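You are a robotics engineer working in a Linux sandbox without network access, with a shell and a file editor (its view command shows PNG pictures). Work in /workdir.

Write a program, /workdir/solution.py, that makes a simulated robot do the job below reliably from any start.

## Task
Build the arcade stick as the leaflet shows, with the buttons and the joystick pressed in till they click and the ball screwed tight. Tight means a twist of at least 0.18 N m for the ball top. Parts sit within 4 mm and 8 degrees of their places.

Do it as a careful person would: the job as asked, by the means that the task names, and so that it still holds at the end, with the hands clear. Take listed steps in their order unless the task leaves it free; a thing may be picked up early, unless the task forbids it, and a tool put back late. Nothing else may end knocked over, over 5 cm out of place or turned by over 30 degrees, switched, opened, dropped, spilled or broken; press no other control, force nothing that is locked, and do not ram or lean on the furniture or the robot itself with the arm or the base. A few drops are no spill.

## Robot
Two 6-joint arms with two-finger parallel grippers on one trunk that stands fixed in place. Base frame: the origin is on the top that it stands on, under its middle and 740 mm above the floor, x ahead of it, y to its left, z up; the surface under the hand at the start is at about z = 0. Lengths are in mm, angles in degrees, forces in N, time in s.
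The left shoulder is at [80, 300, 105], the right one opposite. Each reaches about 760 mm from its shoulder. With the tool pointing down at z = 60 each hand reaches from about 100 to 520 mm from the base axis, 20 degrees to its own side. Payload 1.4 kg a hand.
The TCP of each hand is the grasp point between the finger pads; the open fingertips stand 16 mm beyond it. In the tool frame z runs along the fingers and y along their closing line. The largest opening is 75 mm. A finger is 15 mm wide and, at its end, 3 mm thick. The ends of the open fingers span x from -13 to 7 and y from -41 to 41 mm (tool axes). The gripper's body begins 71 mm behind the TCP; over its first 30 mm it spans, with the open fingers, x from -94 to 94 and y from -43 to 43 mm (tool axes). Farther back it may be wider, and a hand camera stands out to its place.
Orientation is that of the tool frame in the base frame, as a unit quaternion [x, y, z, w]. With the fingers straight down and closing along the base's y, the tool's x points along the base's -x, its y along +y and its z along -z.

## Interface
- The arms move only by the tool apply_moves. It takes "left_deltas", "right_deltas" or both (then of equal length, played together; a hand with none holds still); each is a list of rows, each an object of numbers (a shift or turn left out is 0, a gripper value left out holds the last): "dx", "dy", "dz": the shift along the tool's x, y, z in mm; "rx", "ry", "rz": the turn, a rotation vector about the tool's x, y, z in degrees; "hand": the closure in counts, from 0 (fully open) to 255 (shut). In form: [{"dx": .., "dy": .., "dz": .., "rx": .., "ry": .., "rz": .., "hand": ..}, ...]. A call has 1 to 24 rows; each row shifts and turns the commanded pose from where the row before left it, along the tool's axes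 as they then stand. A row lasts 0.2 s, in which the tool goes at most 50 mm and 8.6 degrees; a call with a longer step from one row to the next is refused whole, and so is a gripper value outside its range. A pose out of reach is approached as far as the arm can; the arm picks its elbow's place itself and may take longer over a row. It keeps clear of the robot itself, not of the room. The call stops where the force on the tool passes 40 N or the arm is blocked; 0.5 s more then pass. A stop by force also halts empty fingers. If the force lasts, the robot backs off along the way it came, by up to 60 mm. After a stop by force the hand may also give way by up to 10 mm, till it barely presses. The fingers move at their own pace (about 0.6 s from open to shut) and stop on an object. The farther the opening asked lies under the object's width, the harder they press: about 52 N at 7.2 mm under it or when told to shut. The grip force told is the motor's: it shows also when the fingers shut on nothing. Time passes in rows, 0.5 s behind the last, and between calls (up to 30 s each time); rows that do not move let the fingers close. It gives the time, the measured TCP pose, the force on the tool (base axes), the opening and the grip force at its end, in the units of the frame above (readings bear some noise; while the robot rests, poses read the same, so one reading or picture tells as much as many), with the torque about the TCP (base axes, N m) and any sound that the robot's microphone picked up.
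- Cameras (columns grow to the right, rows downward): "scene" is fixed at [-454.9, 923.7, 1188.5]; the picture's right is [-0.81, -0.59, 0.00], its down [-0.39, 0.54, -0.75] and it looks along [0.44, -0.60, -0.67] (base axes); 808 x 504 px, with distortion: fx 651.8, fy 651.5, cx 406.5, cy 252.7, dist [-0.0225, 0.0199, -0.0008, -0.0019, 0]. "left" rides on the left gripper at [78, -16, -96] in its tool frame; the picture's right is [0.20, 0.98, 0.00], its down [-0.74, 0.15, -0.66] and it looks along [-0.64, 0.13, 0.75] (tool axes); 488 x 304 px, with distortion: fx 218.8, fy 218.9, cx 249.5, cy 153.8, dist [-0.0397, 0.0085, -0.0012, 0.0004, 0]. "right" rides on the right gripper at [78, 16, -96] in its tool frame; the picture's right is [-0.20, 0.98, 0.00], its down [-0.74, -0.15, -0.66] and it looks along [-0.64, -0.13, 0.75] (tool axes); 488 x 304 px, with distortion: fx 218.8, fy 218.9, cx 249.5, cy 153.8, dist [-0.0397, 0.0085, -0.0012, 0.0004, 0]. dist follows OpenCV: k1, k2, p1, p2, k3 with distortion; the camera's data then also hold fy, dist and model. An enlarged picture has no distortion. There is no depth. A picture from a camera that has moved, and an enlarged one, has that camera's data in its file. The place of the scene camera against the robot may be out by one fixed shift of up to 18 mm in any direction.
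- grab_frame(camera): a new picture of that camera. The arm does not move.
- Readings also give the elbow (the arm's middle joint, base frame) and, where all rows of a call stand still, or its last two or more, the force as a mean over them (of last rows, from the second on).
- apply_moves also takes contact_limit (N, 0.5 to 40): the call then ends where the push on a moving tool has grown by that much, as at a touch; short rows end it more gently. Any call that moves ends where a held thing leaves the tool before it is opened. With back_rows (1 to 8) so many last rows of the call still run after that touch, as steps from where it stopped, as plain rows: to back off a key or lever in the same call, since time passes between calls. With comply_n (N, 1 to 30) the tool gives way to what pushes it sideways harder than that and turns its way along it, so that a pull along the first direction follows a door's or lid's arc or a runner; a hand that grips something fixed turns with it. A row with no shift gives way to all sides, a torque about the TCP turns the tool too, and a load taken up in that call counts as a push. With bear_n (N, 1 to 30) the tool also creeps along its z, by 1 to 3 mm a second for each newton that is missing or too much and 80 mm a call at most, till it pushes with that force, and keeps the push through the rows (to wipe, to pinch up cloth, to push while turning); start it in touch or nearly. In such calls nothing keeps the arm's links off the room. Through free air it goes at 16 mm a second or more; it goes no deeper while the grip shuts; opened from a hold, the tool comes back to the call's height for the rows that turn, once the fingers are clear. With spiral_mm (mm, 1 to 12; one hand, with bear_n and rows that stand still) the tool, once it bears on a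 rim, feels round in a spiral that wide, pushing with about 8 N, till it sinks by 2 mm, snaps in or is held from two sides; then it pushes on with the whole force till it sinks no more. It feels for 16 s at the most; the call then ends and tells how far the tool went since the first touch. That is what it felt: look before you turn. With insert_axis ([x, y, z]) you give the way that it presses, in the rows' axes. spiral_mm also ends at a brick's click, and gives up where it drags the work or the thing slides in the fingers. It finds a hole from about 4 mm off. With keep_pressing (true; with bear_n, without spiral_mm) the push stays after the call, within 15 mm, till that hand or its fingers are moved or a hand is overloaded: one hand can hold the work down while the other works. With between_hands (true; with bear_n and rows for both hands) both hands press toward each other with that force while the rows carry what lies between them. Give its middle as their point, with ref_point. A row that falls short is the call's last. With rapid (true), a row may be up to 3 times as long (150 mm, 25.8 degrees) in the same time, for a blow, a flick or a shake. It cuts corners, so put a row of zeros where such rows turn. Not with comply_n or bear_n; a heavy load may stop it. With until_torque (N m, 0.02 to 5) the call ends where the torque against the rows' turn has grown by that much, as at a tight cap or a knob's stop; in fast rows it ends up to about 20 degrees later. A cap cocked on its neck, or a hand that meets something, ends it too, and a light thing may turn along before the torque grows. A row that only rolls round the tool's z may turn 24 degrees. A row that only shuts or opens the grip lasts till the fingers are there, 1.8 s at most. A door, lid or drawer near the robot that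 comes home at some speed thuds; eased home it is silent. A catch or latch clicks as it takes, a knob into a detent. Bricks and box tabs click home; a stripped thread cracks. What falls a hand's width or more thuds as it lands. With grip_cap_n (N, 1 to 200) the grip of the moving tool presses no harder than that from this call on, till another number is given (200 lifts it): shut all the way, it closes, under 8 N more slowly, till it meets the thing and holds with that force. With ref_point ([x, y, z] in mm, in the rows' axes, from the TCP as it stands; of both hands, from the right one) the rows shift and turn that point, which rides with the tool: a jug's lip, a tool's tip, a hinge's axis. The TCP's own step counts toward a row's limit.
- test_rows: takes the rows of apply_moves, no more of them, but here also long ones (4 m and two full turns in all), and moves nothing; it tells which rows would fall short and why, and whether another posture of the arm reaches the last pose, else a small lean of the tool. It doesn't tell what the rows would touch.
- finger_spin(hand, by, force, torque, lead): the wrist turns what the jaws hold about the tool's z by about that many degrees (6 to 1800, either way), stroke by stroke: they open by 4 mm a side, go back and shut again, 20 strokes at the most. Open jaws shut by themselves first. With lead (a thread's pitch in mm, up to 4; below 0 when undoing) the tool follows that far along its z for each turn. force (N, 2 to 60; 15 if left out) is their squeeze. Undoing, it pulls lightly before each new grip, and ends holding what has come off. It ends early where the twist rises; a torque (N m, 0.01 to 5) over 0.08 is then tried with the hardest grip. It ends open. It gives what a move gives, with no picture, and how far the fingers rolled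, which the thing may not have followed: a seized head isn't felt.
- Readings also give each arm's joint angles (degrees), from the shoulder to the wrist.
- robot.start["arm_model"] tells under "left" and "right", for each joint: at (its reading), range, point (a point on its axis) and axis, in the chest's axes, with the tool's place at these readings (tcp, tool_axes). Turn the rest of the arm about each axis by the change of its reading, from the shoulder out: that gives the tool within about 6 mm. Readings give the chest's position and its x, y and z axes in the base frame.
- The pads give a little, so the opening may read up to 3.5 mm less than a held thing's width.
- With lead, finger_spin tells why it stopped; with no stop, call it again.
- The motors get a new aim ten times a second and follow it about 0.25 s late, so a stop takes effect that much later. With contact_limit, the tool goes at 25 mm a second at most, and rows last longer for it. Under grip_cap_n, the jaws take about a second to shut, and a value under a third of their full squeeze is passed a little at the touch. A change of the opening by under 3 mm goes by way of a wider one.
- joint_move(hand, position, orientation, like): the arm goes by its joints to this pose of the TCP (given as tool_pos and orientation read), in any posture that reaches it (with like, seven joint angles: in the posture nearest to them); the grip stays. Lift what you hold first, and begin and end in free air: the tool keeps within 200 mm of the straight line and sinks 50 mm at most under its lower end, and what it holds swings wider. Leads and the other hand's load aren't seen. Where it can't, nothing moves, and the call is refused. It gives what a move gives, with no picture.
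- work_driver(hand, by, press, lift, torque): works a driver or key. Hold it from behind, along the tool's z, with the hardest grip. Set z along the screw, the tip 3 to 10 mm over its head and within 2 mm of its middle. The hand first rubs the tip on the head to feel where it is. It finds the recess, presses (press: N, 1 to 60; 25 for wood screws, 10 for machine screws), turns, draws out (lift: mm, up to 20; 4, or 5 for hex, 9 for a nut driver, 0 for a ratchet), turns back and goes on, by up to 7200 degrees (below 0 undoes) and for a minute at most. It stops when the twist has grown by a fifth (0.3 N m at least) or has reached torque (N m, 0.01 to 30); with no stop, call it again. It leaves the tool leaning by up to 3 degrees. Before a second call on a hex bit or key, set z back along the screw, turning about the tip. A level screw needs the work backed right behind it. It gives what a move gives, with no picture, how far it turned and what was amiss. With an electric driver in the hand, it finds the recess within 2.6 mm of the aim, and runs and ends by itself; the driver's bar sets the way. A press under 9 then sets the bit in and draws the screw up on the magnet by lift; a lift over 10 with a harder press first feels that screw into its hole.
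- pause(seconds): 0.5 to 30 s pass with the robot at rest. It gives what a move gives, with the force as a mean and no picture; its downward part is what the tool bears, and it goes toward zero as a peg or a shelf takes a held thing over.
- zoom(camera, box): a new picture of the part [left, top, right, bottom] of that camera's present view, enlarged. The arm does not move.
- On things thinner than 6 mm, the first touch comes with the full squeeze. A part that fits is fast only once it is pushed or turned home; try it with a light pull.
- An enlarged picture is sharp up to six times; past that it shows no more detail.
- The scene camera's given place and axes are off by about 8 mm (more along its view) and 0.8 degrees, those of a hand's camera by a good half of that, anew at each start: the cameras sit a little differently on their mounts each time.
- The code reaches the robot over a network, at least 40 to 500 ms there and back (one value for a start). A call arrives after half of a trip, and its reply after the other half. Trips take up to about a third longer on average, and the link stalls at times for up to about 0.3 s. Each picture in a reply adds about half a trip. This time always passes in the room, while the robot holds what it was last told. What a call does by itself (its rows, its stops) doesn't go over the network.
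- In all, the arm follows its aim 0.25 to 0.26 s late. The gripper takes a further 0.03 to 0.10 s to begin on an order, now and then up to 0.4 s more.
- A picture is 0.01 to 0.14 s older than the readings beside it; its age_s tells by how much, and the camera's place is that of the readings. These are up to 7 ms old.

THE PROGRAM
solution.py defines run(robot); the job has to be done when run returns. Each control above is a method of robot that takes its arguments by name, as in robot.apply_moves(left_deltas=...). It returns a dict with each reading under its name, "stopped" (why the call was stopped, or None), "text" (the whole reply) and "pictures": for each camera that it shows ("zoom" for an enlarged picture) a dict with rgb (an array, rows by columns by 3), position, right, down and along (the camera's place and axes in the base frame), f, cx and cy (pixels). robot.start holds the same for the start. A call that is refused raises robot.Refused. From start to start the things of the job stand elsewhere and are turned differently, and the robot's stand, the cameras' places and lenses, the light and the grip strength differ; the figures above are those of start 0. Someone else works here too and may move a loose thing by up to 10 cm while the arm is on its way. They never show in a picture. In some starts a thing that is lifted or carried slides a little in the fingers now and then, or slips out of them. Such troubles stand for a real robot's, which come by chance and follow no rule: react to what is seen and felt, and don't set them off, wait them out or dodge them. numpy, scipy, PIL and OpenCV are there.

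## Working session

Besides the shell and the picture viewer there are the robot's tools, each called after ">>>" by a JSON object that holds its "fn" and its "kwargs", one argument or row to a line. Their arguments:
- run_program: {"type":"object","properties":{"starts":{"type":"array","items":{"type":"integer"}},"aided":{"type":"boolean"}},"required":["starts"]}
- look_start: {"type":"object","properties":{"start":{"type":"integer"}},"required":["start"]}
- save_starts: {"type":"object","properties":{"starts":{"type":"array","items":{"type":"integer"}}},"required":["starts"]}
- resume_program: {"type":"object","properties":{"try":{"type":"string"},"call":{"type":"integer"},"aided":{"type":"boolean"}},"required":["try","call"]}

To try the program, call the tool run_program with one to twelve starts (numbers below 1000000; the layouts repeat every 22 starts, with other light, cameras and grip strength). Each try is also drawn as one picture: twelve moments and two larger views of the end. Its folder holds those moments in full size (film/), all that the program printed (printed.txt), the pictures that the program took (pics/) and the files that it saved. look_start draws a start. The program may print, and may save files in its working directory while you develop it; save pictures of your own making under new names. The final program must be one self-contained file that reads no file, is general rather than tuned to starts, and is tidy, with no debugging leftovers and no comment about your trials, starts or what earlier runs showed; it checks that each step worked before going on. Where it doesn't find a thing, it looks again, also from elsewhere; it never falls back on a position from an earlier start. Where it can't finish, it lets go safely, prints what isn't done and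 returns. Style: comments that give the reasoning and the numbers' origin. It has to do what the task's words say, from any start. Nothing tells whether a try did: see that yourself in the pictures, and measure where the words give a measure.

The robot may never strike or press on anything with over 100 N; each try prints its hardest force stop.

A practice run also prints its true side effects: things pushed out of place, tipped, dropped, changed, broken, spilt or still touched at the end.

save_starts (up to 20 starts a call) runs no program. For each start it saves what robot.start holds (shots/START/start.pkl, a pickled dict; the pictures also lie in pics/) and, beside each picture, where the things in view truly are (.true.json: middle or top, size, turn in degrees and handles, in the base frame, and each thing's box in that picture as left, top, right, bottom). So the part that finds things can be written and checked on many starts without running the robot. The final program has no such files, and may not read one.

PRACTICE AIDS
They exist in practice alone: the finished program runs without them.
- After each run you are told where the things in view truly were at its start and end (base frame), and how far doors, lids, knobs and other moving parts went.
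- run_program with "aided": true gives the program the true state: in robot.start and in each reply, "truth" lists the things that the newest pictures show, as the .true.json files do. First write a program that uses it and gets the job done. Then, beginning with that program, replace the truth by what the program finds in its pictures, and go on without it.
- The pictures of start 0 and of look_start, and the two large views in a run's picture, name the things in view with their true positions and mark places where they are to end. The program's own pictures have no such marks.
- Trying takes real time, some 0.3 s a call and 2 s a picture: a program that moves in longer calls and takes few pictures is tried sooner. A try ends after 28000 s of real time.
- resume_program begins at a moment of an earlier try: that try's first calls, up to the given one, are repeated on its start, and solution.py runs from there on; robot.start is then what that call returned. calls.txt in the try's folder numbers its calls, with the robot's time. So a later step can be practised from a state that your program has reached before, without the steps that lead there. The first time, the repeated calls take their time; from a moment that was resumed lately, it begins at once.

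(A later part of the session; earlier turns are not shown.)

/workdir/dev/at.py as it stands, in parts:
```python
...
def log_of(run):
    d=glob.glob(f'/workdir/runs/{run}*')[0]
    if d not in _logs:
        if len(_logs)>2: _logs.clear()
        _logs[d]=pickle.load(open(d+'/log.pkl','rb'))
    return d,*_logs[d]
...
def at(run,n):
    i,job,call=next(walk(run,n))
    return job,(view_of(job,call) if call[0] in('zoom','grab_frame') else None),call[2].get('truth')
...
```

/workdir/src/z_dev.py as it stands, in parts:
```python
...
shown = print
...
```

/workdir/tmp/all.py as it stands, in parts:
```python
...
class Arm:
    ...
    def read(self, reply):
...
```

View /workdir/runs/029_start121/film.png

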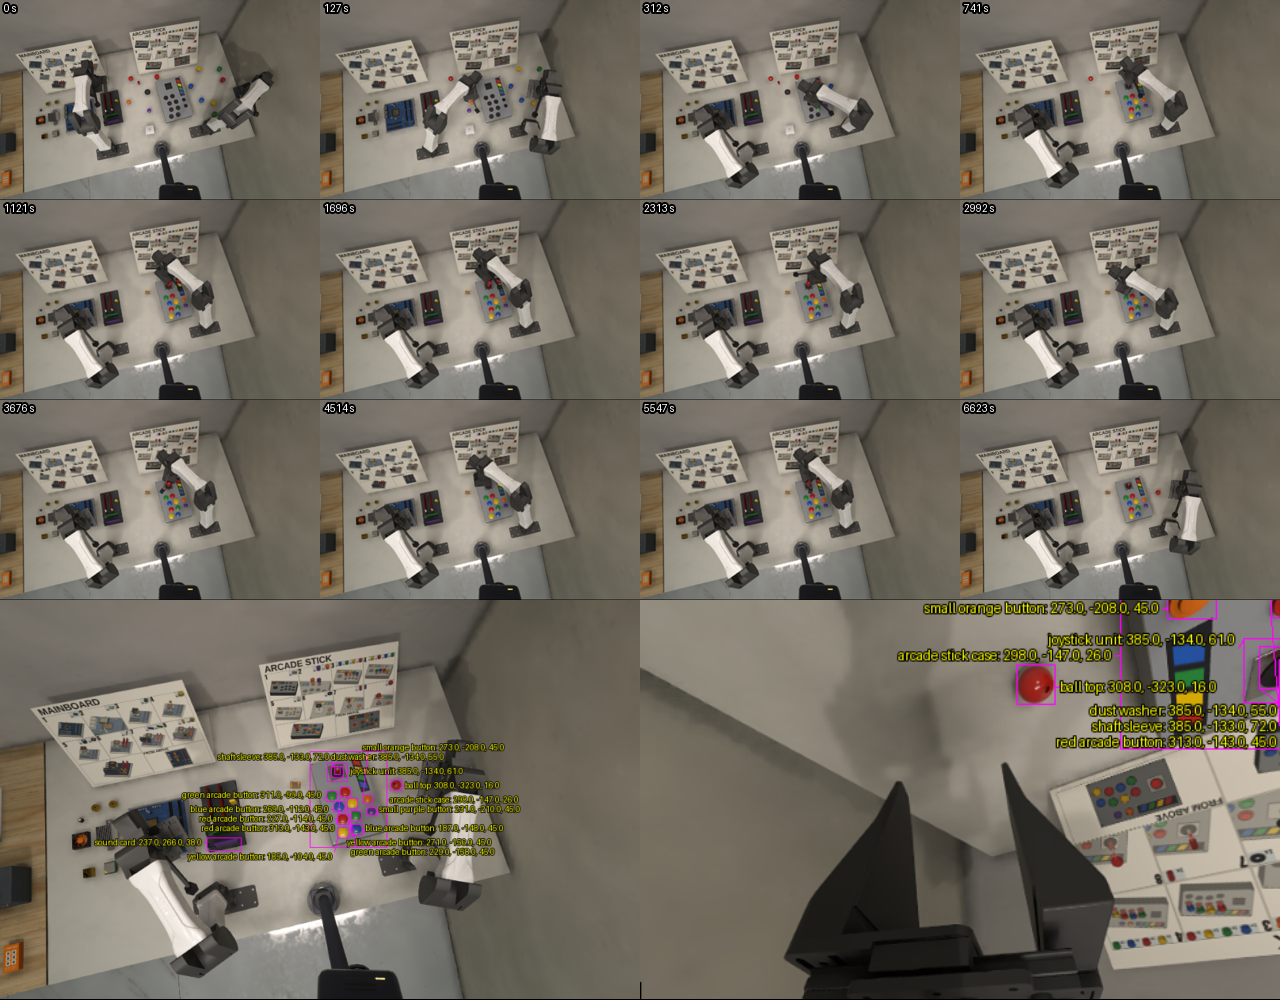

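```bash
cd /workdir; for s in 116 100 121; do ls -l --time-style=full-iso runs/029_start$s | awk '{print $6,$7,$9}' | cut -c1-19,30- | sed -n '2,4p;$p'; ls -l --time-style=full-iso runs/029_start$s/pics | awk '{print $7,$9}' | sed -n '2p;$p'; echo; done; du -sh runs/029*; df -h /workdir | tail -1
cat > tmp/q.py <<'EOF'
exec(open('/workdir/dev/at.py').read())
d,start,calls=log_of('029_start121')
for i,(n,k,r) in enumerate(calls,1):
    if i>565 and i<1200 and not isinstance(r,str) and r.get('truth'):
        for t in r['truth']:
            if 'ball' in t['name'] or 'joystick' in t['name'] and i in(583,759): shown(i,n,t['name'],t['centre'],t.get('tilt'),t.get('yaw'))
EOF
python3 tmp/q.py
```

```text
1970-01-01 00:00:00 calls.txt
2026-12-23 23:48:22 ck_0070_seat.bin
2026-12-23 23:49:04 ck_0090_seat.bin
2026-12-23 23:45:22 solution.py
00:00:00.000000000 000_left.json
00:00:00.000000000 608_zoom.png

1970-01-01 00:00:00 calls.txt
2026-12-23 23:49:31 ck_0086_seat.bin
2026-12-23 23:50:41 ck_0114_seat.bin
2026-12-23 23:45:22 solution.py
00:00:00.000000000 000_left.json
00:00:00.000000000 633_zoom.png

1970-01-01 00:00:00 calls.txt
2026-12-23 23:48:56 ck_0072_seat.bin
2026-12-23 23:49:46 ck_0097_seat.bin
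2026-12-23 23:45:24 solution.py
00:00:00.000000000 000_left.json
00:00:00.000000000 969_zoom.png

54M	runs/029_start100
53M	runs/029_start116
98M	runs/029_start121
/dev/vda        252G  3.3G   78G   5% /
566 apply_moves ball top [510.0, 102.0, 16.0] 0 85.0
567 zoom ball top [510.0, 102.0, 16.0] 0 85.0
568 apply_moves ball top [510.0, 102.0, 16.0] 0 85.0
569 apply_moves ball top [510.0, 102.0, 16.0] 0 85.0
570 grab_frame ball top [510.0, 102.0, 16.0] 0 85.0
571 zoom ball top [510.0, 102.0, 16.0] 0 85.0
572 apply_moves ball top [510.0, 102.0, 16.0] 0 85.0
573 joint_move ball top [510.0, 102.0, 16.0] 0 85.0
574 pause ball top [510.0, 102.0, 16.0] 0 85.0
575 joint_move ball top [510.0, 102.0, 16.0] 0 85.0
576 pause ball top [510.0, 102.0, 16.0] 0 85.0
577 joint_move ball top [510.0, 102.0, 16.0] 0 85.0
578 pause ball top [510.0, 102.0, 16.0] 0 85.0
579 apply_moves ball top [516.0, 102.0, 16.0] 2 85.0
580 apply_moves ball top [392.0, -134.0, 135.0] 2 35.0
581 grab_frame ball top [392.0, -134.0, 135.0] 2 35.0
582 apply_moves ball top [390.0, -131.0, 113.0] 2 34.0
583 zoom joystick unit [385.0, -134.0, 61.0] 0 92.0
583 zoom ball top [390.0, -131.0, 113.0] 2 34.0
584 joint_move ball top [388.0, -135.0, 117.0] 2 35.0
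585 pause ball top [389.0, -134.0, 118.0] 3 35.0
586 joint_move ball top [388.0, -134.0, 113.0] 3 36.0
587 pause ball top [388.0, -134.0, 113.0] 3 36.0
588 joint_move ball top [386.0, -135.0, 113.0] 2 35.0
589 pause ball top [384.0, -136.0, 113.0] 2 35.0
590 joint_move ball top [384.0, -135.0, 119.0] 2 35.0
591 pause ball top [383.0, -135.0, 119.0] 2 35.0
592 joint_move ball top [383.0, -134.0, 119.0] 2 35.0
593 pause ball top [382.0, -133.0, 118.0] 2 35.0
594 joint_move ball top [384.0, -132.0, 118.0] 2 35.0
595 pause ball top [385.0, -131.0, 118.0] 3 36.0
596 joint_move ball top [387.0, -134.0, 119.0] 3 36.0
597 pause ball top [387.0, -134.0, 119.0] 3 36.0
598 joint_move ball top [387.0, -134.0, 118.0] 3 36.0
599 pause ball top [387.0, -134.0, 118.0] 3 36.0
600 joint_move ball top [386.0, -133.0, 113.0] 3 36.0
601 pause ball top [386.0, -133.0, 113.0] 3 36.0
602 joint_move ball top [386.0, -133.0, 113.0] 3 36.0
603 pause ball top [384.0, -134.0, 113.0] 2 35.0
604 joint_move ball top [384.0, -134.0, 113.0] 2 35.0
605 pause ball top [384.0, -134.0, 114.0] 2 35.0
606 joint_move ball top [384.0, -134.0, 114.0] 2 35.0
607 pause ball top [383.0, -134.0, 114.0] 2 35.0
608 joint_move ball top [383.0, -133.0, 113.0] 2 35.0
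609 pause ball top [383.0, -133.0, 113.0] 2 35.0
610 joint_move ball top [383.0, -133.0, 114.0] 2 35.0
611 pause ball top [383.0, -133.0, 118.0] 3 35.0
612 joint_move ball top [383.0, -133.0, 117.0] 3 35.0
613 pause ball top [383.0, -133.0, 116.0] 3 35.0
614 joint_move ball top [383.0, -133.0, 116.0] 3 35.0
615 pause ball top [383.0, -133.0, 116.0] 3 35.0
616 joint_move ball top [383.0, -132.0, 115.0] 3 35.0
617 pause ball top [382.0, -131.0, 113.0] 3 35.0
618 joint_move ball top [383.0, -132.0, 114.0] 3 35.0
619 pause ball top [384.0, -132.0, 116.0] 3 35.0
620 joint_move ball top [384.0, -132.0, 115.0] 3 35.0
621 pause ball top [384.0, -132.0, 113.0] 3 35.0
622 joint_move ball top [384.0, -132.0, 113.0] 3 35.0
623 pause ball top [384.0, -133.0, 113.0] 3 35.0
624 joint_move ball top [383.0, -133.0, 116.0] 3 35.0
625 pause ball top [383.0, -133.0, 117.0] 3 35.0
626 joint_move ball top [383.0, -133.0, 117.0] 3 35.0
627 pause ball top [382.0, -132.0, 114.0] 3 35.0
628 joint_move ball top [381.0, -133.0, 114.0] 2 35.0
629 pause ball top [381.0, -133.0, 114.0] 2 35.0
630 joint_move ball top [381.0, -133.0, 115.0] 2 35.0
631 pause ball top [381.0, -133.0, 116.0] 2 35.0
632 joint_move ball top [381.0, -133.0, 115.0] 2 35.0
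633 pause ball top [381.0, -133.0, 115.0] 2 35.0
634 joint_move ball top [380.0, -133.0, 113.0] 2 35.0
635 pause ball top [380.0, -133.0, 113.0] 2 35.0
636 joint_move ball top [382.0, -134.0, 114.0] 3 35.0
637 pause ball top [382.0, -134.0, 116.0] 3 35.0
638 joint_move ball top [382.0, -134.0, 116.0] 3 35.0
639 pause ball top [382.0, -134.0, 116.0] 3 35.0
640 joint_move ball top [382.0, -134.0, 116.0] 3 35.0
641 pause ball top [382.0, -134.0, 116.0] 3 35.0
642 joint_move ball top [382.0, -133.0, 115.0] 3 35.0
643 pause ball top [382.0, -133.0, 113.0] 3 35.0
644 joint_move ball top [383.0, -132.0, 113.0] 3 35.0
645 pause ball top [385.0, -134.0, 114.0] 4 36.0
646 joint_move ball top [383.0, -133.0, 116.0] 3 35.0
647 pause ball top [383.0, -133.0, 116.0] 3 35.0
648 joint_move ball top [383.0, -134.0, 116.0] 3 35.0
649 pause ball top [383.0, -134.0, 115.0] 3 35.0
650 joint_move ball top [383.0, -134.0, 114.0] 3 35.0
651 pause ball top [383.0, -134.0, 113.0] 3 35.0
652 joint_move ball top [384.0, -133.0, 113.0] 4 35.0
653 pause ball top [384.0, -133.0, 113.0] 4 35.0
654 joint_move ball top [385.0, -133.0, 114.0] 4 36.0
655 pause ball top [385.0, -133.0, 115.0] 4 36.0
656 joint_move ball top [385.0, -133.0, 113.0] 4 36.0
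657 pause ball top [385.0, -133.0, 113.0] 4 36.0
658 joint_move ball top [384.0, -133.0, 113.0] 4 36.0
659 pause ball top [384.0, -133.0, 113.0] 4 36.0
660 joint_move ball top [384.0, -133.0, 113.0] 4 36.0
661 pause ball top [384.0, -133.0, 113.0] 4 36.0
662 joint_move ball top [385.0, -133.0, 118.0] 4 36.0
663 pause ball top [384.0, -133.0, 118.0] 4 36.0
664 joint_move ball top [384.0, -132.0, 117.0] 4 36.0
665 pause ball top [383.0, -131.0, 115.0] 4 36.0
666 joint_move ball top [383.0, -130.0, 113.0] 4 36.0
667 pause ball top [383.0, -130.0, 113.0] 4 36.0
668 joint_move ball top [383.0, -130.0, 113.0] 4 36.0
669 pause ball top [383.0, -130.0, 113.0] 4 36.0
670 joint_move ball top [383.0, -131.0, 115.0] 4 36.0
671 pause ball top [383.0, -131.0, 115.0] 4 36.0
672 joint_move ball top [384.0, -133.0, 115.0] 4 36.0
673 pause ball top [384.0, -133.0, 115.0] 5 36.0
674 joint_move ball top [384.0, -133.0, 115.0] 5 36.0
675 pause ball top [384.0, -133.0, 115.0] 5 36.0
676 joint_move ball top [384.0, -133.0, 116.0] 5 36.0
677 pause ball top [383.0, -132.0, 118.0] 5 36.0
678 joint_move ball top [383.0, -132.0, 117.0] 5 36.0
679 pause ball top [382.0, -131.0, 116.0] 4 36.0
680 joint_move ball top [382.0, -131.0, 116.0] 4 36.0
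681 pause ball top [382.0, -131.0, 115.0] 4 36.0
682 joint_move ball top [382.0, -131.0, 115.0] 4 36.0
683 pause ball top [382.0, -131.0, 115.0] 4 36.0
684 joint_move ball top [382.0, -131.0, 116.0] 4 36.0
685 pause ball top [381.0, -131.0, 120.0] 5 36.0
686 joint_move ball top [381.0, -131.0, 119.0] 4 36.0
687 pause ball top [381.0, -131.0, 119.0] 4 35.0
688 joint_move ball top [381.0, -130.0, 113.0] 4 35.0
689 pause ball top [381.0, -131.0, 113.0] 4 35.0
690 joint_move ball top [381.0, -131.0, 113.0] 4 35.0
691 pause ball top [380.0, -132.0, 113.0] 4 35.0
692 joint_move ball top [380.0, -132.0, 116.0] 4 35.0
693 pause ball top [380.0, -131.0, 117.0] 4 35.0
694 joint_move ball top [380.0, -131.0, 117.0] 4 35.0
695 pause ball top [380.0, -131.0, 117.0] 4 35.0
696 joint_move ball top [380.0, -130.0, 114.0] 4 35.0
697 pause ball top [379.0, -130.0, 113.0] 4 35.0
698 joint_move ball top [382.0, -133.0, 119.0] 4 35.0
699 pause ball top [382.0, -133.0, 120.0] 4 35.0
700 joint_move ball top [382.0, -133.0, 120.0] 4 35.0
701 pause ball top [382.0, -134.0, 119.0] 4 35.0
702 joint_move ball top [381.0, -133.0, 118.0] 4 35.0
703 pause ball top [381.0, -133.0, 118.0] 4 35.0
704 joint_move ball top [381.0, -133.0, 113.0] 4 35.0
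705 pause ball top [381.0, -134.0, 113.0] 4 35.0
706 joint_move ball top [381.0, -134.0, 113.0] 4 35.0
707 pause ball top [381.0, -134.0, 113.0] 4 35.0
708 joint_move ball top [381.0, -134.0, 113.0] 4 35.0
709 pause ball top [381.0, -134.0, 113.0] 4 35.0
710 joint_move ball top [381.0, -134.0, 113.0] 4 35.0
711 pause ball top [380.0, -134.0, 114.0] 4 35.0
712 joint_move ball top [381.0, -134.0, 114.0] 4 35.0
713 pause ball top [381.0, -134.0, 114.0] 4 35.0
714 joint_move ball top [381.0, -135.0, 114.0] 4 35.0
715 pause ball top [381.0, -135.0, 117.0] 4 35.0
716 joint_move ball top [381.0, -136.0, 117.0] 4 35.0
717 pause ball top [381.0, -136.0, 117.0] 4 35.0
718 joint_move ball top [381.0, -136.0, 117.0] 4 35.0
719 pause ball top [381.0, -136.0, 117.0] 4 35.0
720 joint_move ball top [383.0, -135.0, 117.0] 5 35.0
721 pause ball top [383.0, -135.0, 118.0] 5 35.0
722 joint_move ball top [384.0, -136.0, 118.0] 5 35.0
723 pause ball top [384.0, -137.0, 119.0] 5 35.0
724 joint_move ball top [384.0, -137.0, 119.0] 5 35.0
725 pause ball top [383.0, -137.0, 119.0] 5 35.0
726 joint_move ball top [383.0, -137.0, 119.0] 5 35.0
727 pause ball top [383.0, -137.0, 118.0] 5 35.0
728 joint_move ball top [382.0, -136.0, 118.0] 5 35.0
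729 pause ball top [382.0, -135.0, 122.0] 5 35.0
730 joint_move ball top [382.0, -135.0, 122.0] 5 35.0
731 pause ball top [382.0, -135.0, 122.0] 5 35.0
732 joint_move ball top [383.0, -135.0, 122.0] 5 35.0
733 pause ball top [384.0, -135.0, 122.0] 5 36.0
734 joint_move ball top [384.0, -136.0, 113.0] 5 36.0
735 pause ball top [384.0, -136.0, 113.0] 5 35.0
736 apply_moves ball top [390.0, -382.0, 16.0] 143 111.0
737 zoom ball top [390.0, -382.0, 16.0] 143 111.0
738 apply_moves ball top [390.0, -382.0, 16.0] 143 111.0
739 apply_moves ball top [390.0, -382.0, 16.0] 143 111.0
740 grab_frame ball top [390.0, -382.0, 16.0] 143 111.0
741 apply_moves ball top [390.0, -382.0, 16.0] 143 111.0
742 grab_frame ball top [390.0, -382.0, 16.0] 143 111.0
743 apply_moves ball top [390.0, -382.0, 16.0] 143 111.0
744 apply_moves ball top [390.0, -382.0, 16.0] 143 111.0
745 grab_frame ball top [390.0, -382.0, 16.0] 143 111.0
746 apply_moves ball top [390.0, -382.0, 16.0] 143 111.0
747 grab_frame ball top [390.0, -382.0, 16.0] 143 111.0
748 zoom ball top [390.0, -382.0, 16.0] 143 111.0
749 apply_moves ball top [390.0, -382.0, 16.0] 143 111.0
750 grab_frame ball top [390.0, -382.0, 16.0] 143 111.0
751 zoom ball top [390.0, -382.0, 16.0] 143 111.0
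752 apply_moves ball top [390.0, -382.0, 16.0] 143 111.0
753 joint_move ball top [390.0, -382.0, 16.0] 143 111.0
754 pause ball top [390.0, -382.0, 16.0] 143 111.0
755 apply_moves ball top [390.0, -382.0, 16.0] 143 111.0
756 apply_moves ball top [384.0, -135.0, 135.0] 143 157.0
757 grab_frame ball top [384.0, -135.0, 135.0] 143 157.0
758 apply_moves ball top [384.0, -136.0, 117.0] 143 158.0
759 zoom joystick unit [385.0, -134.0, 61.0] 0 92.0
759 zoom ball top [384.0, -136.0, 117.0] 143 158.0
760 joint_move ball top [386.0, -135.0, 116.0] 143 157.0
761 pause ball top [386.0, -134.0, 116.0] 143 157.0
762 joint_move ball top [386.0, -134.0, 116.0] 143 157.0
763 pause ball top [384.0, -135.0, 116.0] 143 158.0
764 joint_move ball top [384.0, -135.0, 116.0] 143 158.0
765 pause ball top [384.0, -135.0, 116.0] 143 157.0
766 joint_move ball top [385.0, -135.0, 116.0] 143 157.0
767 pause ball top [386.0, -135.0, 116.0] 143 157.0
768 joint_move ball top [387.0, -134.0, 116.0] 143 157.0
769 pause ball top [387.0, -134.0, 116.0] 143 157.0
770 joint_move ball top [387.0, -134.0, 113.0] 143 157.0
771 pause ball top [387.0, -134.0, 113.0] 143 157.0
772 joint_move ball top [387.0, -134.0, 113.0] 143 157.0
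773 pause ball top [386.0, -134.0, 113.0] 143 157.0
774 joint_move ball top [385.0, -134.0, 114.0] 143 157.0
775 pause ball top [385.0, -134.0, 115.0] 143 157.0
776 joint_move ball top [383.0, -135.0, 115.0] 143 158.0
777 pause ball top [383.0, -135.0, 115.0] 143 158.0
778 joint_move ball top [383.0, -135.0, 113.0] 143 158.0
779 pause ball top [383.0, -135.0, 113.0] 143 158.0
780 joint_move ball top [383.0, -135.0, 113.0] 143 158.0
781 pause ball top [384.0, -135.0, 114.0] 143 158.0
782 joint_move ball top [384.0, -134.0, 114.0] 143 157.0
783 pause ball top [384.0, -134.0, 114.0] 143 157.0
784 joint_move ball top [385.0, -134.0, 114.0] 143 157.0
785 pause ball top [385.0, -134.0, 114.0] 143 157.0
786 joint_move ball top [385.0, -134.0, 113.0] 143 157.0
787 pause ball top [386.0, -134.0, 113.0] 143 157.0
788 joint_move ball top [385.0, -134.0, 113.0] 143 157.0
789 pause ball top [385.0, -134.0, 114.0] 143 157.0
790 joint_move ball top [385.0, -134.0, 116.0] 143 157.0
791 pause ball top [385.0, -134.0, 117.0] 143 157.0
792 joint_move ball top [385.0, -134.0, 113.0] 143 157.0
793 pause ball top [385.0, -134.0, 113.0] 143 157.0
794 joint_move ball top [385.0, -133.0, 113.0] 143 157.0
795 pause ball top [384.0, -133.0, 115.0] 143 157.0
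796 joint_move ball top [384.0, -133.0, 115.0] 143 157.0
797 pause ball top [384.0, -133.0, 115.0] 143 157.0
798 joint_move ball top [383.0, -134.0, 115.0] 143 157.0
799 pause ball top [383.0, -134.0, 115.0] 143 157.0
800 joint_move ball top [383.0, -134.0, 113.0] 143 157.0
801 pause ball top [383.0, -134.0, 113.0] 143 157.0
802 joint_move ball top [383.0, -134.0, 113.0] 143 157.0
803 pause ball top [383.0, -134.0, 113.0] 143 157.0
804 joint_move ball top [383.0, -134.0, 117.0] 143 157.0
805 pause ball top [383.0, -134.0, 117.0] 143 157.0
806 joint_move ball top [383.0, -134.0, 113.0] 143 157.0
807 pause ball top [383.0, -134.0, 113.0] 143 157.0
808 joint_move ball top [383.0, -135.0, 113.0] 143 157.0
809 pause ball top [383.0, -135.0, 114.0] 143 157.0
810 joint_move ball top [383.0, -136.0, 115.0] 143 157.0
811 pause ball top [383.0, -136.0, 115.0] 143 157.0
812 joint_move ball top [384.0, -136.0, 113.0] 142 158.0
813 pause ball top [384.0, -136.0, 113.0] 142 158.0
814 joint_move ball top [384.0, -136.0, 113.0] 142 158.0
815 pause ball top [384.0, -136.0, 116.0] 143 157.0
816 joint_move ball top [384.0, -136.0, 116.0] 143 157.0
817 pause ball top [384.0, -136.0, 116.0] 143 157.0
818 joint_move ball top [385.0, -136.0, 113.0] 142 157.0
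819 pause ball top [385.0, -136.0, 113.0] 142 157.0
820 joint_move ball top [385.0, -136.0, 113.0] 142 157.0
821 pause ball top [386.0, -135.0, 115.0] 143 157.0
822 joint_move ball top [387.0, -135.0, 115.0] 143 157.0
823 pause ball top [387.0, -134.0, 115.0] 143 157.0
824 joint_move ball top [387.0, -134.0, 115.0] 143 157.0
825 pause ball top [387.0, -134.0, 115.0] 143 157.0
826 joint_move ball top [387.0, -134.0, 113.0] 143 157.0
827 pause ball top [387.0, -134.0, 113.0] 143 157.0
828 joint_move ball top [386.0, -134.0, 113.0] 143 157.0
829 pause ball top [385.0, -134.0, 114.0] 143 157.0
830 joint_move ball top [385.0, -134.0, 113.0] 143 157.0
831 pause ball top [385.0, -134.0, 113.0] 143 157.0
832 joint_move ball top [385.0, -134.0, 113.0] 143 157.0
833 pause ball top [385.0, -133.0, 114.0] 143 157.0
834 joint_move ball top [385.0, -133.0, 117.0] 143 157.0
835 pause ball top [384.0, -133.0, 118.0] 143 157.0
< truncated lines 298-391 >
...29 joint_move ball top [385.0, -135.0, 115.0] 143 156.0
930 pause ball top [385.0, -135.0, 115.0] 143 156.0
931 joint_move ball top [385.0, -135.0, 115.0] 143 156.0
932 pause ball top [385.0, -135.0, 115.0] 143 156.0
933 joint_move ball top [385.0, -135.0, 113.0] 143 156.0
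934 pause ball top [385.0, -135.0, 113.0] 143 156.0
935 joint_move ball top [385.0, -135.0, 114.0] 143 156.0
936 pause ball top [384.0, -135.0, 115.0] 143 156.0
937 joint_move ball top [384.0, -135.0, 115.0] 143 156.0
938 pause ball top [385.0, -135.0, 115.0] 143 156.0
939 joint_move ball top [385.0, -135.0, 115.0] 143 156.0
940 pause ball top [385.0, -135.0, 115.0] 143 156.0
941 joint_move ball top [385.0, -135.0, 113.0] 143 156.0
942 pause ball top [385.0, -135.0, 113.0] 143 156.0
943 joint_move ball top [385.0, -134.0, 113.0] 143 156.0
944 pause ball top [384.0, -134.0, 113.0] 143 156.0
945 joint_move ball top [384.0, -134.0, 114.0] 143 156.0
946 pause ball top [384.0, -134.0, 114.0] 143 156.0
947 joint_move ball top [384.0, -134.0, 113.0] 143 156.0
948 pause ball top [384.0, -134.0, 113.0] 143 156.0
949 joint_move ball top [384.0, -134.0, 115.0] 143 156.0
950 pause ball top [384.0, -133.0, 119.0] 143 156.0
951 joint_move ball top [384.0, -133.0, 119.0] 143 156.0
952 pause ball top [384.0, -133.0, 118.0] 143 156.0
953 joint_move ball top [384.0, -133.0, 114.0] 143 156.0
954 pause ball top [384.0, -133.0, 114.0] 143 156.0
955 joint_move ball top [384.0, -133.0, 113.0] 143 156.0
956 pause ball top [384.0, -133.0, 113.0] 143 156.0
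957 joint_move ball top [384.0, -133.0, 113.0] 143 156.0
958 pause ball top [383.0, -135.0, 113.0] 143 156.0
959 joint_move ball top [383.0, -135.0, 113.0] 143 156.0
960 pause ball top [383.0, -135.0, 113.0] 143 156.0
961 joint_move ball top [383.0, -135.0, 116.0] 143 156.0
962 pause ball top [383.0, -135.0, 116.0] 143 156.0
963 joint_move ball top [383.0, -135.0, 113.0] 143 156.0
964 pause ball top [383.0, -135.0, 113.0] 143 156.0
965 joint_move ball top [383.0, -135.0, 113.0] 143 156.0
966 pause ball top [383.0, -136.0, 114.0] 143 156.0
967 joint_move ball top [383.0, -136.0, 118.0] 143 156.0
968 pause ball top [383.0, -136.0, 118.0] 143 156.0
969 joint_move ball top [383.0, -136.0, 118.0] 143 156.0
970 pause ball top [383.0, -136.0, 118.0] 143 156.0
971 joint_move ball top [383.0, -136.0, 113.0] 142 156.0
972 pause ball top [383.0, -136.0, 113.0] 142 156.0
973 joint_move ball top [383.0, -136.0, 113.0] 142 156.0
974 pause ball top [384.0, -136.0, 113.0] 142 156.0
975 joint_move ball top [385.0, -136.0, 117.0] 142 156.0
976 pause ball top [385.0, -136.0, 117.0] 142 156.0
977 joint_move ball top [385.0, -136.0, 117.0] 142 156.0
978 pause ball top [385.0, -136.0, 117.0] 142 156.0
979 joint_move ball top [385.0, -136.0, 113.0] 142 156.0
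980 pause ball top [385.0, -136.0, 113.0] 142 156.0
981 joint_move ball top [385.0, -136.0, 113.0] 142 156.0
982 pause ball top [385.0, -136.0, 113.0] 142 156.0
983 joint_move ball top [386.0, -135.0, 113.0] 142 156.0
984 pause ball top [386.0, -135.0, 115.0] 142 156.0
985 joint_move ball top [387.0, -135.0, 115.0] 142 156.0
986 pause ball top [387.0, -135.0, 115.0] 142 156.0
987 joint_move ball top [387.0, -135.0, 113.0] 142 156.0
988 pause ball top [387.0, -135.0, 113.0] 142 156.0
989 joint_move ball top [387.0, -134.0, 113.0] 142 156.0
990 pause ball top [386.0, -134.0, 114.0] 143 156.0
991 joint_move ball top [386.0, -134.0, 113.0] 143 156.0
992 pause ball top [386.0, -134.0, 113.0] 143 156.0
993 joint_move ball top [386.0, -134.0, 113.0] 143 156.0
994 pause ball top [386.0, -134.0, 117.0] 143 156.0
995 joint_move ball top [386.0, -133.0, 117.0] 143 156.0
996 pause ball top [386.0, -133.0, 117.0] 143 156.0
997 joint_move ball top [386.0, -133.0, 113.0] 143 156.0
998 pause ball top [386.0, -133.0, 113.0] 143 156.0
999 joint_move ball top [385.0, -133.0, 113.0] 143 156.0
1000 pause ball top [385.0, -132.0, 113.0] 144 156.0
1001 joint_move ball top [385.0, -132.0, 113.0] 144 156.0
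1002 pause ball top [385.0, -132.0, 114.0] 144 156.0
1003 joint_move ball top [385.0, -132.0, 114.0] 144 156.0
1004 pause ball top [385.0, -132.0, 115.0] 144 156.0
1005 joint_move ball top [385.0, -132.0, 113.0] 143 156.0
1006 pause ball top [385.0, -132.0, 113.0] 143 156.0
1007 joint_move ball top [384.0, -132.0, 114.0] 143 156.0
1008 pause ball top [384.0, -132.0, 117.0] 144 155.0
1009 joint_move ball top [382.0, -133.0, 118.0] 143 156.0
1010 pause ball top [382.0, -134.0, 117.0] 143 156.0
1011 joint_move ball top [382.0, -134.0, 117.0] 143 156.0
1012 pause ball top [382.0, -134.0, 117.0] 143 156.0
1013 joint_move ball top [382.0, -133.0, 113.0] 143 156.0
1014 pause ball top [382.0, -134.0, 113.0] 143 156.0
1015 joint_move ball top [382.0, -134.0, 113.0] 143 156.0
1016 pause ball top [382.0, -134.0, 113.0] 143 156.0
1017 joint_move ball top [383.0, -134.0, 113.0] 143 156.0
1018 pause ball top [383.0, -134.0, 113.0] 143 156.0
1019 joint_move ball top [382.0, -134.0, 118.0] 143 156.0
1020 pause ball top [382.0, -134.0, 119.0] 143 156.0
1021 joint_move ball top [383.0, -134.0, 113.0] 143 156.0
1022 pause ball top [383.0, -134.0, 113.0] 143 156.0
1023 joint_move ball top [383.0, -134.0, 113.0] 143 156.0
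1024 pause ball top [383.0, -134.0, 115.0] 143 156.0
1025 joint_move ball top [383.0, -134.0, 115.0] 143 156.0
1026 pause ball top [382.0, -134.0, 114.0] 143 156.0
1027 joint_move ball top [382.0, -134.0, 114.0] 143 156.0
1028 pause ball top [382.0, -134.0, 114.0] 143 156.0
1029 joint_move ball top [382.0, -134.0, 113.0] 143 156.0
1030 pause ball top [382.0, -134.0, 113.0] 143 156.0
1031 joint_move ball top [383.0, -135.0, 113.0] 143 156.0
1032 pause ball top [383.0, -135.0, 114.0] 143 156.0
1033 joint_move ball top [383.0, -135.0, 114.0] 143 156.0
1034 pause ball top [383.0, -135.0, 114.0] 143 156.0
1035 joint_move ball top [383.0, -135.0, 117.0] 143 156.0
1036 pause ball top [383.0, -135.0, 118.0] 143 156.0
1037 joint_move ball top [383.0, -135.0, 113.0] 143 156.0
1038 pause ball top [383.0, -136.0, 113.0] 143 156.0
1039 joint_move ball top [383.0, -136.0, 113.0] 142 156.0
1040 pause ball top [383.0, -137.0, 113.0] 142 156.0
1041 joint_move ball top [383.0, -137.0, 113.0] 142 156.0
1042 pause ball top [383.0, -137.0, 117.0] 142 156.0
1043 joint_move ball top [383.0, -137.0, 117.0] 142 156.0
1044 pause ball top [383.0, -137.0, 117.0] 142 156.0
1045 joint_move ball top [383.0, -137.0, 113.0] 142 156.0
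1046 pause ball top [383.0, -137.0, 113.0] 142 156.0
1047 joint_move ball top [383.0, -137.0, 113.0] 142 156.0
1048 pause ball top [383.0, -137.0, 113.0] 142 156.0
1049 joint_move ball top [383.0, -137.0, 113.0] 142 156.0
1050 pause ball top [383.0, -137.0, 113.0] 142 156.0
1051 joint_move ball top [384.0, -136.0, 118.0] 142 156.0
1052 pause ball top [384.0, -137.0, 118.0] 142 156.0
1053 joint_move ball top [385.0, -136.0, 113.0] 142 156.0
1054 pause ball top [385.0, -136.0, 113.0] 142 156.0
1055 joint_move ball top [385.0, -136.0, 113.0] 142 156.0
1056 pause ball top [385.0, -136.0, 113.0] 142 156.0
1057 joint_move ball top [385.0, -136.0, 117.0] 142 156.0
1058 pause ball top [386.0, -136.0, 117.0] 142 155.0
1059 joint_move ball top [386.0, -136.0, 117.0] 142 155.0
1060 pause ball top [386.0, -136.0, 117.0] 142 155.0
1061 joint_move ball top [386.0, -136.0, 113.0] 142 156.0
1062 pause ball top [386.0, -136.0, 113.0] 142 156.0
1063 joint_move ball top [386.0, -136.0, 113.0] 142 156.0
1064 pause ball top [386.0, -136.0, 113.0] 142 156.0
1065 joint_move ball top [386.0, -136.0, 116.0] 142 156.0
1066 pause ball top [386.0, -136.0, 116.0] 142 155.0
1067 joint_move ball top [386.0, -136.0, 113.0] 142 156.0
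1068 pause ball top [386.0, -136.0, 113.0] 142 156.0
1069 joint_move ball top [386.0, -136.0, 114.0] 142 156.0
1070 pause ball top [386.0, -136.0, 117.0] 142 155.0
1071 zoom ball top [386.0, -136.0, 117.0] 142 155.0
1072 joint_move ball top [386.0, -135.0, 117.0] 143 155.0
1073 pause ball top [387.0, -134.0, 117.0] 143 155.0
1074 joint_move ball top [389.0, -133.0, 116.0] 143 155.0
1075 pause ball top [390.0, -133.0, 116.0] 143 155.0
1076 joint_move ball top [390.0, -133.0, 116.0] 143 155.0
1077 pause ball top [390.0, -133.0, 116.0] 143 155.0
1078 joint_move ball top [390.0, -133.0, 112.0] 143 155.0
1079 pause ball top [390.0, -133.0, 112.0] 143 155.0
1080 joint_move ball top [390.0, -133.0, 112.0] 143 155.0
1081 pause ball top [388.0, -134.0, 113.0] 143 155.0
1082 joint_move ball top [386.0, -134.0, 114.0] 143 155.0
1083 pause ball top [386.0, -134.0, 114.0] 143 155.0
1084 joint_move ball top [386.0, -134.0, 114.0] 143 155.0
1085 pause ball top [386.0, -134.0, 114.0] 143 155.0
1086 joint_move ball top [386.0, -134.0, 113.0] 143 155.0
1087 pause ball top [386.0, -134.0, 113.0] 143 155.0
1088 joint_move ball top [386.0, -134.0, 113.0] 143 155.0
1089 pause ball top [386.0, -134.0, 114.0] 143 155.0
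1090 joint_move ball top [387.0, -134.0, 114.0] 143 155.0
1091 pause ball top [387.0, -134.0, 114.0] 143 155.0
1092 joint_move ball top [387.0, -134.0, 113.0] 143 155.0
1093 pause ball top [387.0, -134.0, 113.0] 143 155.0
1094 joint_move ball top [387.0, -133.0, 113.0] 143 155.0
1095 pause ball top [386.0, -132.0, 117.0] 143 155.0
1096 joint_move ball top [386.0, -132.0, 117.0] 143 155.0
1097 pause ball top [386.0, -132.0, 117.0] 143 155.0
1098 joint_move ball top [387.0, -132.0, 113.0] 143 155.0
1099 pause ball top [387.0, -132.0, 113.0] 143 155.0
1100 joint_move ball top [387.0, -132.0, 113.0] 143 155.0
1101 pause ball top [386.0, -133.0, 113.0] 143 155.0
1102 joint_move ball top [386.0, -133.0, 114.0] 143 155.0
1103 pause ball top [386.0, -133.0, 114.0] 143 155.0
1104 joint_move ball top [386.0, -133.0, 114.0] 143 155.0
1105 pause ball top [386.0, -132.0, 115.0] 143 155.0
1106 joint_move ball top [386.0, -132.0, 113.0] 143 155.0
1107 pause ball top [386.0, -132.0, 113.0] 143 155.0
1108 joint_move ball top [386.0, -133.0, 113.0] 143 155.0
1109 pause ball top [385.0, -133.0, 113.0] 143 155.0
1110 joint_move ball top [385.0, -133.0, 116.0] 143 155.0
1111 pause ball top [385.0, -133.0, 117.0] 143 155.0
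1112 joint_move ball top [385.0, -133.0, 117.0] 143 155.0
1113 pause ball top [385.0, -133.0, 117.0] 143 155.0
1114 joint_move ball top [385.0, -133.0, 113.0] 143 155.0
1115 pause ball top [385.0, -133.0, 113.0] 143 155.0
1116 joint_move ball top [385.0, -133.0, 113.0] 143 155.0
1117 pause ball top [386.0, -135.0, 113.0] 142 155.0
1118 joint_move ball top [386.0, -135.0, 116.0] 143 155.0
1119 pause ball top [386.0, -135.0, 116.0] 143 155.0
1120 joint_move ball top [386.0, -135.0, 112.0] 143 155.0
1121 pause ball top [386.0, -135.0, 113.0] 143 155.0
1122 joint_move ball top [386.0, -135.0, 113.0] 143 155.0
1123 pause ball top [386.0, -135.0, 113.0] 143 155.0
1124 joint_move ball top [387.0, -134.0, 117.0] 143 155.0
1125 pause ball top [388.0, -134.0, 119.0] 143 155.0
1126 joint_move ball top [387.0, -134.0, 119.0] 143 155.0
1127 pause ball top [387.0, -134.0, 118.0] 143 155.0
1128 joint_move ball top [388.0, -134.0, 113.0] 143 155.0
1129 pause ball top [387.0, -134.0, 113.0] 143 155.0
1130 joint_move ball top [387.0, -134.0, 113.0] 143 155.0
1131 pause ball top [387.0, -134.0, 113.0] 143 155.0
1132 joint_move ball top [387.0, -134.0, 113.0] 143 155.0
1133 pause ball top [387.0, -134.0, 113.0] 143 155.0
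1134 joint_move ball top [388.0, -134.0, 113.0] 143 155.0
1135 pause ball top [388.0, -134.0, 113.0] 143 155.0
1136 joint_move ball top [388.0, -134.0, 113.0] 143 155.0
1137 pause ball top [388.0, -134.0, 113.0] 143 155.0
1138 joint_move ball top [388.0, -134.0, 113.0] 143 155.0
1139 pause ball top [388.0, -134.0, 115.0] 143 155.0
1140 joint_move ball top [388.0, -132.0, 115.0] 143 155.0
1141 pause ball top [388.0, -132.0, 115.0] 143 155.0
1142 joint_move ball top [388.0, -132.0, 115.0] 143 155.0
1143 pause ball top [389.0, -132.0, 115.0] 143 155.0
1144 joint_move ball top [389.0, -132.0, 113.0] 143 155.0
1145 pause ball top [389.0, -132.0, 113.0] 143 155.0
1146 joint_move ball top [388.0, -132.0, 113.0] 143 155.0
1147 pause ball top [387.0, -133.0, 114.0] 143 155.0
1148 joint_move ball top [387.0, -132.0, 114.0] 143 155.0
1149 pause ball top [387.0, -132.0, 114.0] 143 155.0
1150 joint_move ball top [387.0, -132.0, 113.0] 143 155.0
1151 pause ball top [387.0, -132.0, 113.0] 143 155.0
1152 joint_move ball top [387.0, -132.0, 114.0] 143 155.0
1153 pause ball top [387.0, -132.0, 116.0] 144 155.0
1154 joint_move ball top [387.0, -132.0, 113.0] 143 155.0
1155 pause ball top [387.0, -132.0, 113.0] 143 155.0
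1156 joint_move ball top [387.0, -132.0, 113.0] 143 155.0
1157 pause ball top [385.0, -132.0, 114.0] 144 155.0
1158 joint_move ball top [385.0, -132.0, 116.0] 144 155.0
1159 pause ball top [385.0, -132.0, 116.0] 144 155.0
1160 joint_move ball top [385.0, -132.0, 113.0] 144 155.0
1161 pause ball top [385.0, -132.0, 113.0] 144 155.0
1162 joint_move ball top [385.0, -132.0, 113.0] 143 155.0
1163 pause ball top [383.0, -133.0, 113.0] 143 155.0
1164 joint_move ball top [384.0, -133.0, 116.0] 144 155.0
1165 pause ball top [384.0, -133.0, 116.0] 144 155.0
1166 joint_move ball top [386.0, -132.0, 116.0] 144 155.0
1167 pause ball top [387.0, -132.0, 116.0] 144 155.0
1168 joint_move ball top [387.0, -132.0, 113.0] 144 155.0
1169 pause ball top [387.0, -132.0, 113.0] 144 155.0
1170 joint_move ball top [385.0, -133.0, 113.0] 143 155.0
1171 pause ball top [384.0, -135.0, 114.0] 143 155.0
1172 joint_move ball top [384.0, -134.0, 114.0] 143 155.0
1173 pause ball top [384.0, -134.0, 114.0] 143 155.0
1174 joint_move ball top [384.0, -134.0, 113.0] 143 155.0
1175 pause ball top [384.0, -134.0, 113.0] 143 155.0
1176 joint_move ball top [384.0, -134.0, 113.0] 143 155.0
1177 pause ball top [384.0, -134.0, 115.0] 143 155.0
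1178 joint_move ball top [384.0, -134.0, 113.0] 143 155.0
1179 pause ball top [384.0, -134.0, 113.0] 143 155.0
1180 joint_move ball top [385.0, -135.0, 114.0] 143 155.0
1181 pause ball top [385.0, -136.0, 116.0] 143 155.0
1182 joint_move ball top [385.0, -136.0, 113.0] 142 155.0
1183 pause ball top [385.0, -136.0, 113.0] 142 155.0
1184 joint_move ball top [385.0, -136.0, 113.0] 142 155.0
1185 pause ball top [385.0, -136.0, 113.0] 142 155.0
1186 joint_move ball top [386.0, -136.0, 115.0] 142 155.0
1187 pause ball top [386.0, -136.0, 116.0] 142 155.0
1188 joint_move ball top [386.0, -136.0, 116.0] 142 155.0
1189 pause ball top [387.0, -136.0, 116.0] 142 155.0
1190 joint_move ball top [387.0, -136.0, 113.0] 142 155.0
1191 pause ball top [387.0, -136.0, 113.0] 142 155.0
1192 joint_move ball top [387.0, -136.0, 113.0] 142 155.0
1193 pause ball top [387.0, -136.0, 113.0] 142 155.0
1194 joint_move ball top [388.0, -135.0, 117.0] 142 155.0
1195 pause ball top [388.0, -135.0, 118.0] 142 155.0
1196 joint_move ball top [388.0, -135.0, 118.0] 142 155.0
1197 pause ball top [388.0, -136.0, 118.0] 142 155.0
1198 joint_move ball top [388.0, -136.0, 112.0] 142 155.0
1199 pause ball top [388.0, -136.0, 113.0] 142 155.0
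```

```bash
cd /workdir; grep -B9 -A3 "^The" runs/029_start100/notes.txt | cut -c1-200 | head -60; echo ======; grep -B3 -A1 "^The shaft" runs/029_start116/notes.txt | cut -c1-220 | head -34
```

```text
 187.8 [89] seen [-0.8 -1.8 -2.5] [ 0.3 -1.1 -2.5] 2.3 0.99
 194.2 [91] gripped [ 0.2 -0.6 -1.   0.2 -0.1 -0.1] 25.9 F [-0.4  0.7  3.6]
 198.7 [93] held 0.96 n 25 [ 0.7 -0.   0.5  0.1 -0.5 -0. ]
 198.7 [93] case [-1.1 -0.5  0.4  0.3 -0.4 -0.1] F [ 0.9 -3.   0.8]
 201.0 [95] held 0.98 n 47 [ 0.4 -0.3  0.5 -0.  -0.6 -0. ]
 201.0 [95] case [-0.5 -0.1 -0.  -0.3 -0.5  0. ] F [-0.5 -3.   0.8]
 201.0 [95] seen [ 1.   0.2 26.9  1.2  0.4  0.1] F [-0.5 -3.   0.8]
 201.0 [95] trimmed [ 1.   0.2 26.9  1.2  0.4  0.1] F [-0.5 -3.   0.8]
   [96] joint_move: stopped (left hand): the force on the tool passed its limit at 40 N (the readings are from after the stop); the commanded pose is now the measured one
The purple button: the left arm was stopped: stopped (left hand): the force on the tool passed its limit at 40 N (the readings are from after the stop); the commanded pose is now the measured one.
 203.0 [96] SETBACK
 211.8 [100] held 0.96 n 25 [-0.1 -0.2 -0.3 -0.1  0.2 -0. ]
 211.8 [100] case [-0.5  0.4  0.3 -0.1  0.1 -0. ] F [ 0.7 -3.4  1.4]
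--
 343.1 [175] seen [-2.9  0.7 -0.2] [ 0.1 -0.  -0.2] 2.3 0.97
 349.1 [177] gripped [ 0.4  1.3 -0.8  0.1  0.1 -0. ] 31.7 F [-0.4 -0.7  3. ]
 354.0 [179] held 0.95 n 37 [ 0.7  0.6  1.   0.2 -0.5  0. ]
 354.0 [179] case [ 0.7 -0.4 -0.6 -0.3 -0.1 -0. ] F [0.  0.4 0.8]
 356.8 [181] held 0.92 n 54 [-0.5 -0.5  1.6  0.1  0.6 -0. ]
 356.8 [181] case [ 0.7 -0.2  0.4 -0.5 -0.1 -0.2] F [-0.2 -1.   1.4]
 356.8 [181] seen [-1.  -1.6 26.6  0.4 -0.1  0.2] F [-0.2 -1.   1.4]
 364.3 [187] trimmed [-0.  -0.3 26.5  0.7 -0.3  0.2] F [-0.3 -0.2 -0.4]
   [188] joint_move: stopped (right hand): the force on the tool passed its limit at 40 N (the readings are from after the stop); the commanded pose is now the measured one
The blue button: the right arm was stopped: stopped (right hand): the force on the tool passed its limit at 40 N (the readings are from after the stop); the commanded pose is now the measured one.
 365.8 [188] SETBACK
 373.2 [192] held 0.89 n 34 [ 0.4 -0.3 -1.5 -0.7  1.  -0. ]
 373.2 [192] case [-0.4  0.6 -0.6 -0.3  0.   0.1] F [0.4 0.4 1.7]
--
 754.6 [423] tap [ 0.1  0.8 -9.   0.   0.   0. ] [0. 0.] F [-0.6  1.2 -0.1]
 754.6 [423] sunk [-0.5 -0.7 22.  -3.5  0.5  0.1] F [-0.6  1.2 -0.1]
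 757.4 [424] lowered [-0.1 -0.7  3.4 -0.5  0.3  0.1] F [ 2.6 -3.2  0.8]
 760.3 [426] case [ 0.7 -0.2 -0.5 -0.3 -0.4  0.1] F [-0.4  0.9 -1.7]
 760.3 [426] seated 1.00 n 51 [ 0.5  0.3  1.9 -0.3  0.3 -0. ] [0.83, 0.76, 0.64] 0.24
 760.3 [426] --- ball top left 2.6 True [507.1 304.4  16. ] pitch 18 tilt 0
 768.6 [430] seen [ 2.1  0.6 -1.8] [ 0.9  0.  -1.8] 2.3 0.73
 779.3 [436] gripped [ 0.8  0.1  0.4  0.3 -0.1 -0.3] 32.9 F [-1.4 -0.2  1.9]
   [437] apply_moves: stopped in row 10 (left hand): the held thing left the tool; the commanded pose is now the measured one
The ball top: the left arm was stopped: stopped in row 10 (left hand): the held thing left the tool; the commanded pose is now the measured one.
 782.0 [437] SETBACK
 785.9 [439] search left 14.17 0
 790.3 [441] search left 7.35 0
--
1054.1 [544] stroke [ 0.6 -1.1 -1.6  0.   0.   0. ] 235 1880 [ 0.1 -0.2  0. ] 33.6 F [0.4 0.3 1. ]
1076.8 [550] stroke [ 0.3 -1.4 -1.5  0.   0.   0. ] 235 2115 [ 0.1 -0.2  0.1] 33.4 F [1.  1.1 0.1]
1094.2 [557] wrung [-0.79, 0.11, 0.08] 32.4 -109.2
1104.6 [560] stroke [-0.2  1.4 -0.9  0.   0.   0. ] 235 2350 [-0.1 -0.   0.3] 33.4 F [3.3 1.8 1.9]
1124.0 [569] wrung [-0.54, 0.1, 0.46] 32.4 -110.6
1126.4 [571] wrung [-0.65, 0.07, 0.49] 32.4 -109.3
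1128.7 [573] wrung [-0.72, 0.08, 0.54] 32.4 -107.8
1132.4 [576] case [ 1.1 -0.4 -0.5 -0.4 -0.1 -0.1] F [-2.9 -2.5 -0.8]
1132.4 [576] seated 0.84 n 65 [-0.6  0.4 -1.6  0.  -0.1 -0. ] [0.94, 0.84, 0.73] 0.86
The arcade stick is built.
cpu 57
======
 505.2 [330] --- shaft sleeve left 11.3 False [ 124.2 -227.9   15.5] pitch 42 tilt 0
 517.3 [335] seen [ 0.   0.2 -2.5] [ 1.8 -3.2 -2.5] 2.3 0.93
   [336] apply_moves: left hand out of reach, approached as far as the arm can: row 5 (row 5: the arm would meet the other arm; short by 12.0 mm and 0.0 degrees)
The shaft sleeve: the left arm has fallen short.
 519.5 [336] SETBACK
 523.0 [338] --- shaft sleeve left 10.3 False [ 122.4 -224.5   15.5] pitch 28 tilt 0
   [340] apply_moves: left hand out of reach, approached as far as the arm can: row 3 (row 3: the arm would meet the other arm; short by 15.0 mm and 6.0 degrees)
The shaft sleeve: the left arm has fallen short.
 531.8 [340] SETBACK
   [342] apply_moves: left hand out of reach, approached as far as the arm can: row 4 (row 4: the arm would meet the other arm; short by 5.0 mm and 0.0 degrees)
The shaft sleeve: the left arm has fallen short.
 534.1 [342] SETBACK
   [344] apply_moves: left hand out of reach, approached as far as the arm can: row 4 (row 4: the arm would meet the other arm; short by 6.0 mm and 0.0 degrees)
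The shaft sleeve: the left arm has fallen short.
 536.4 [344] SETBACK
   [346] apply_moves: left hand out of reach, approached as far as the arm can: row 4 (row 4: the arm would meet the other arm; short by 7.0 mm and 0.0 degrees)
The shaft sleeve: the left arm has fallen short.
 538.9 [346] SETBACK
```

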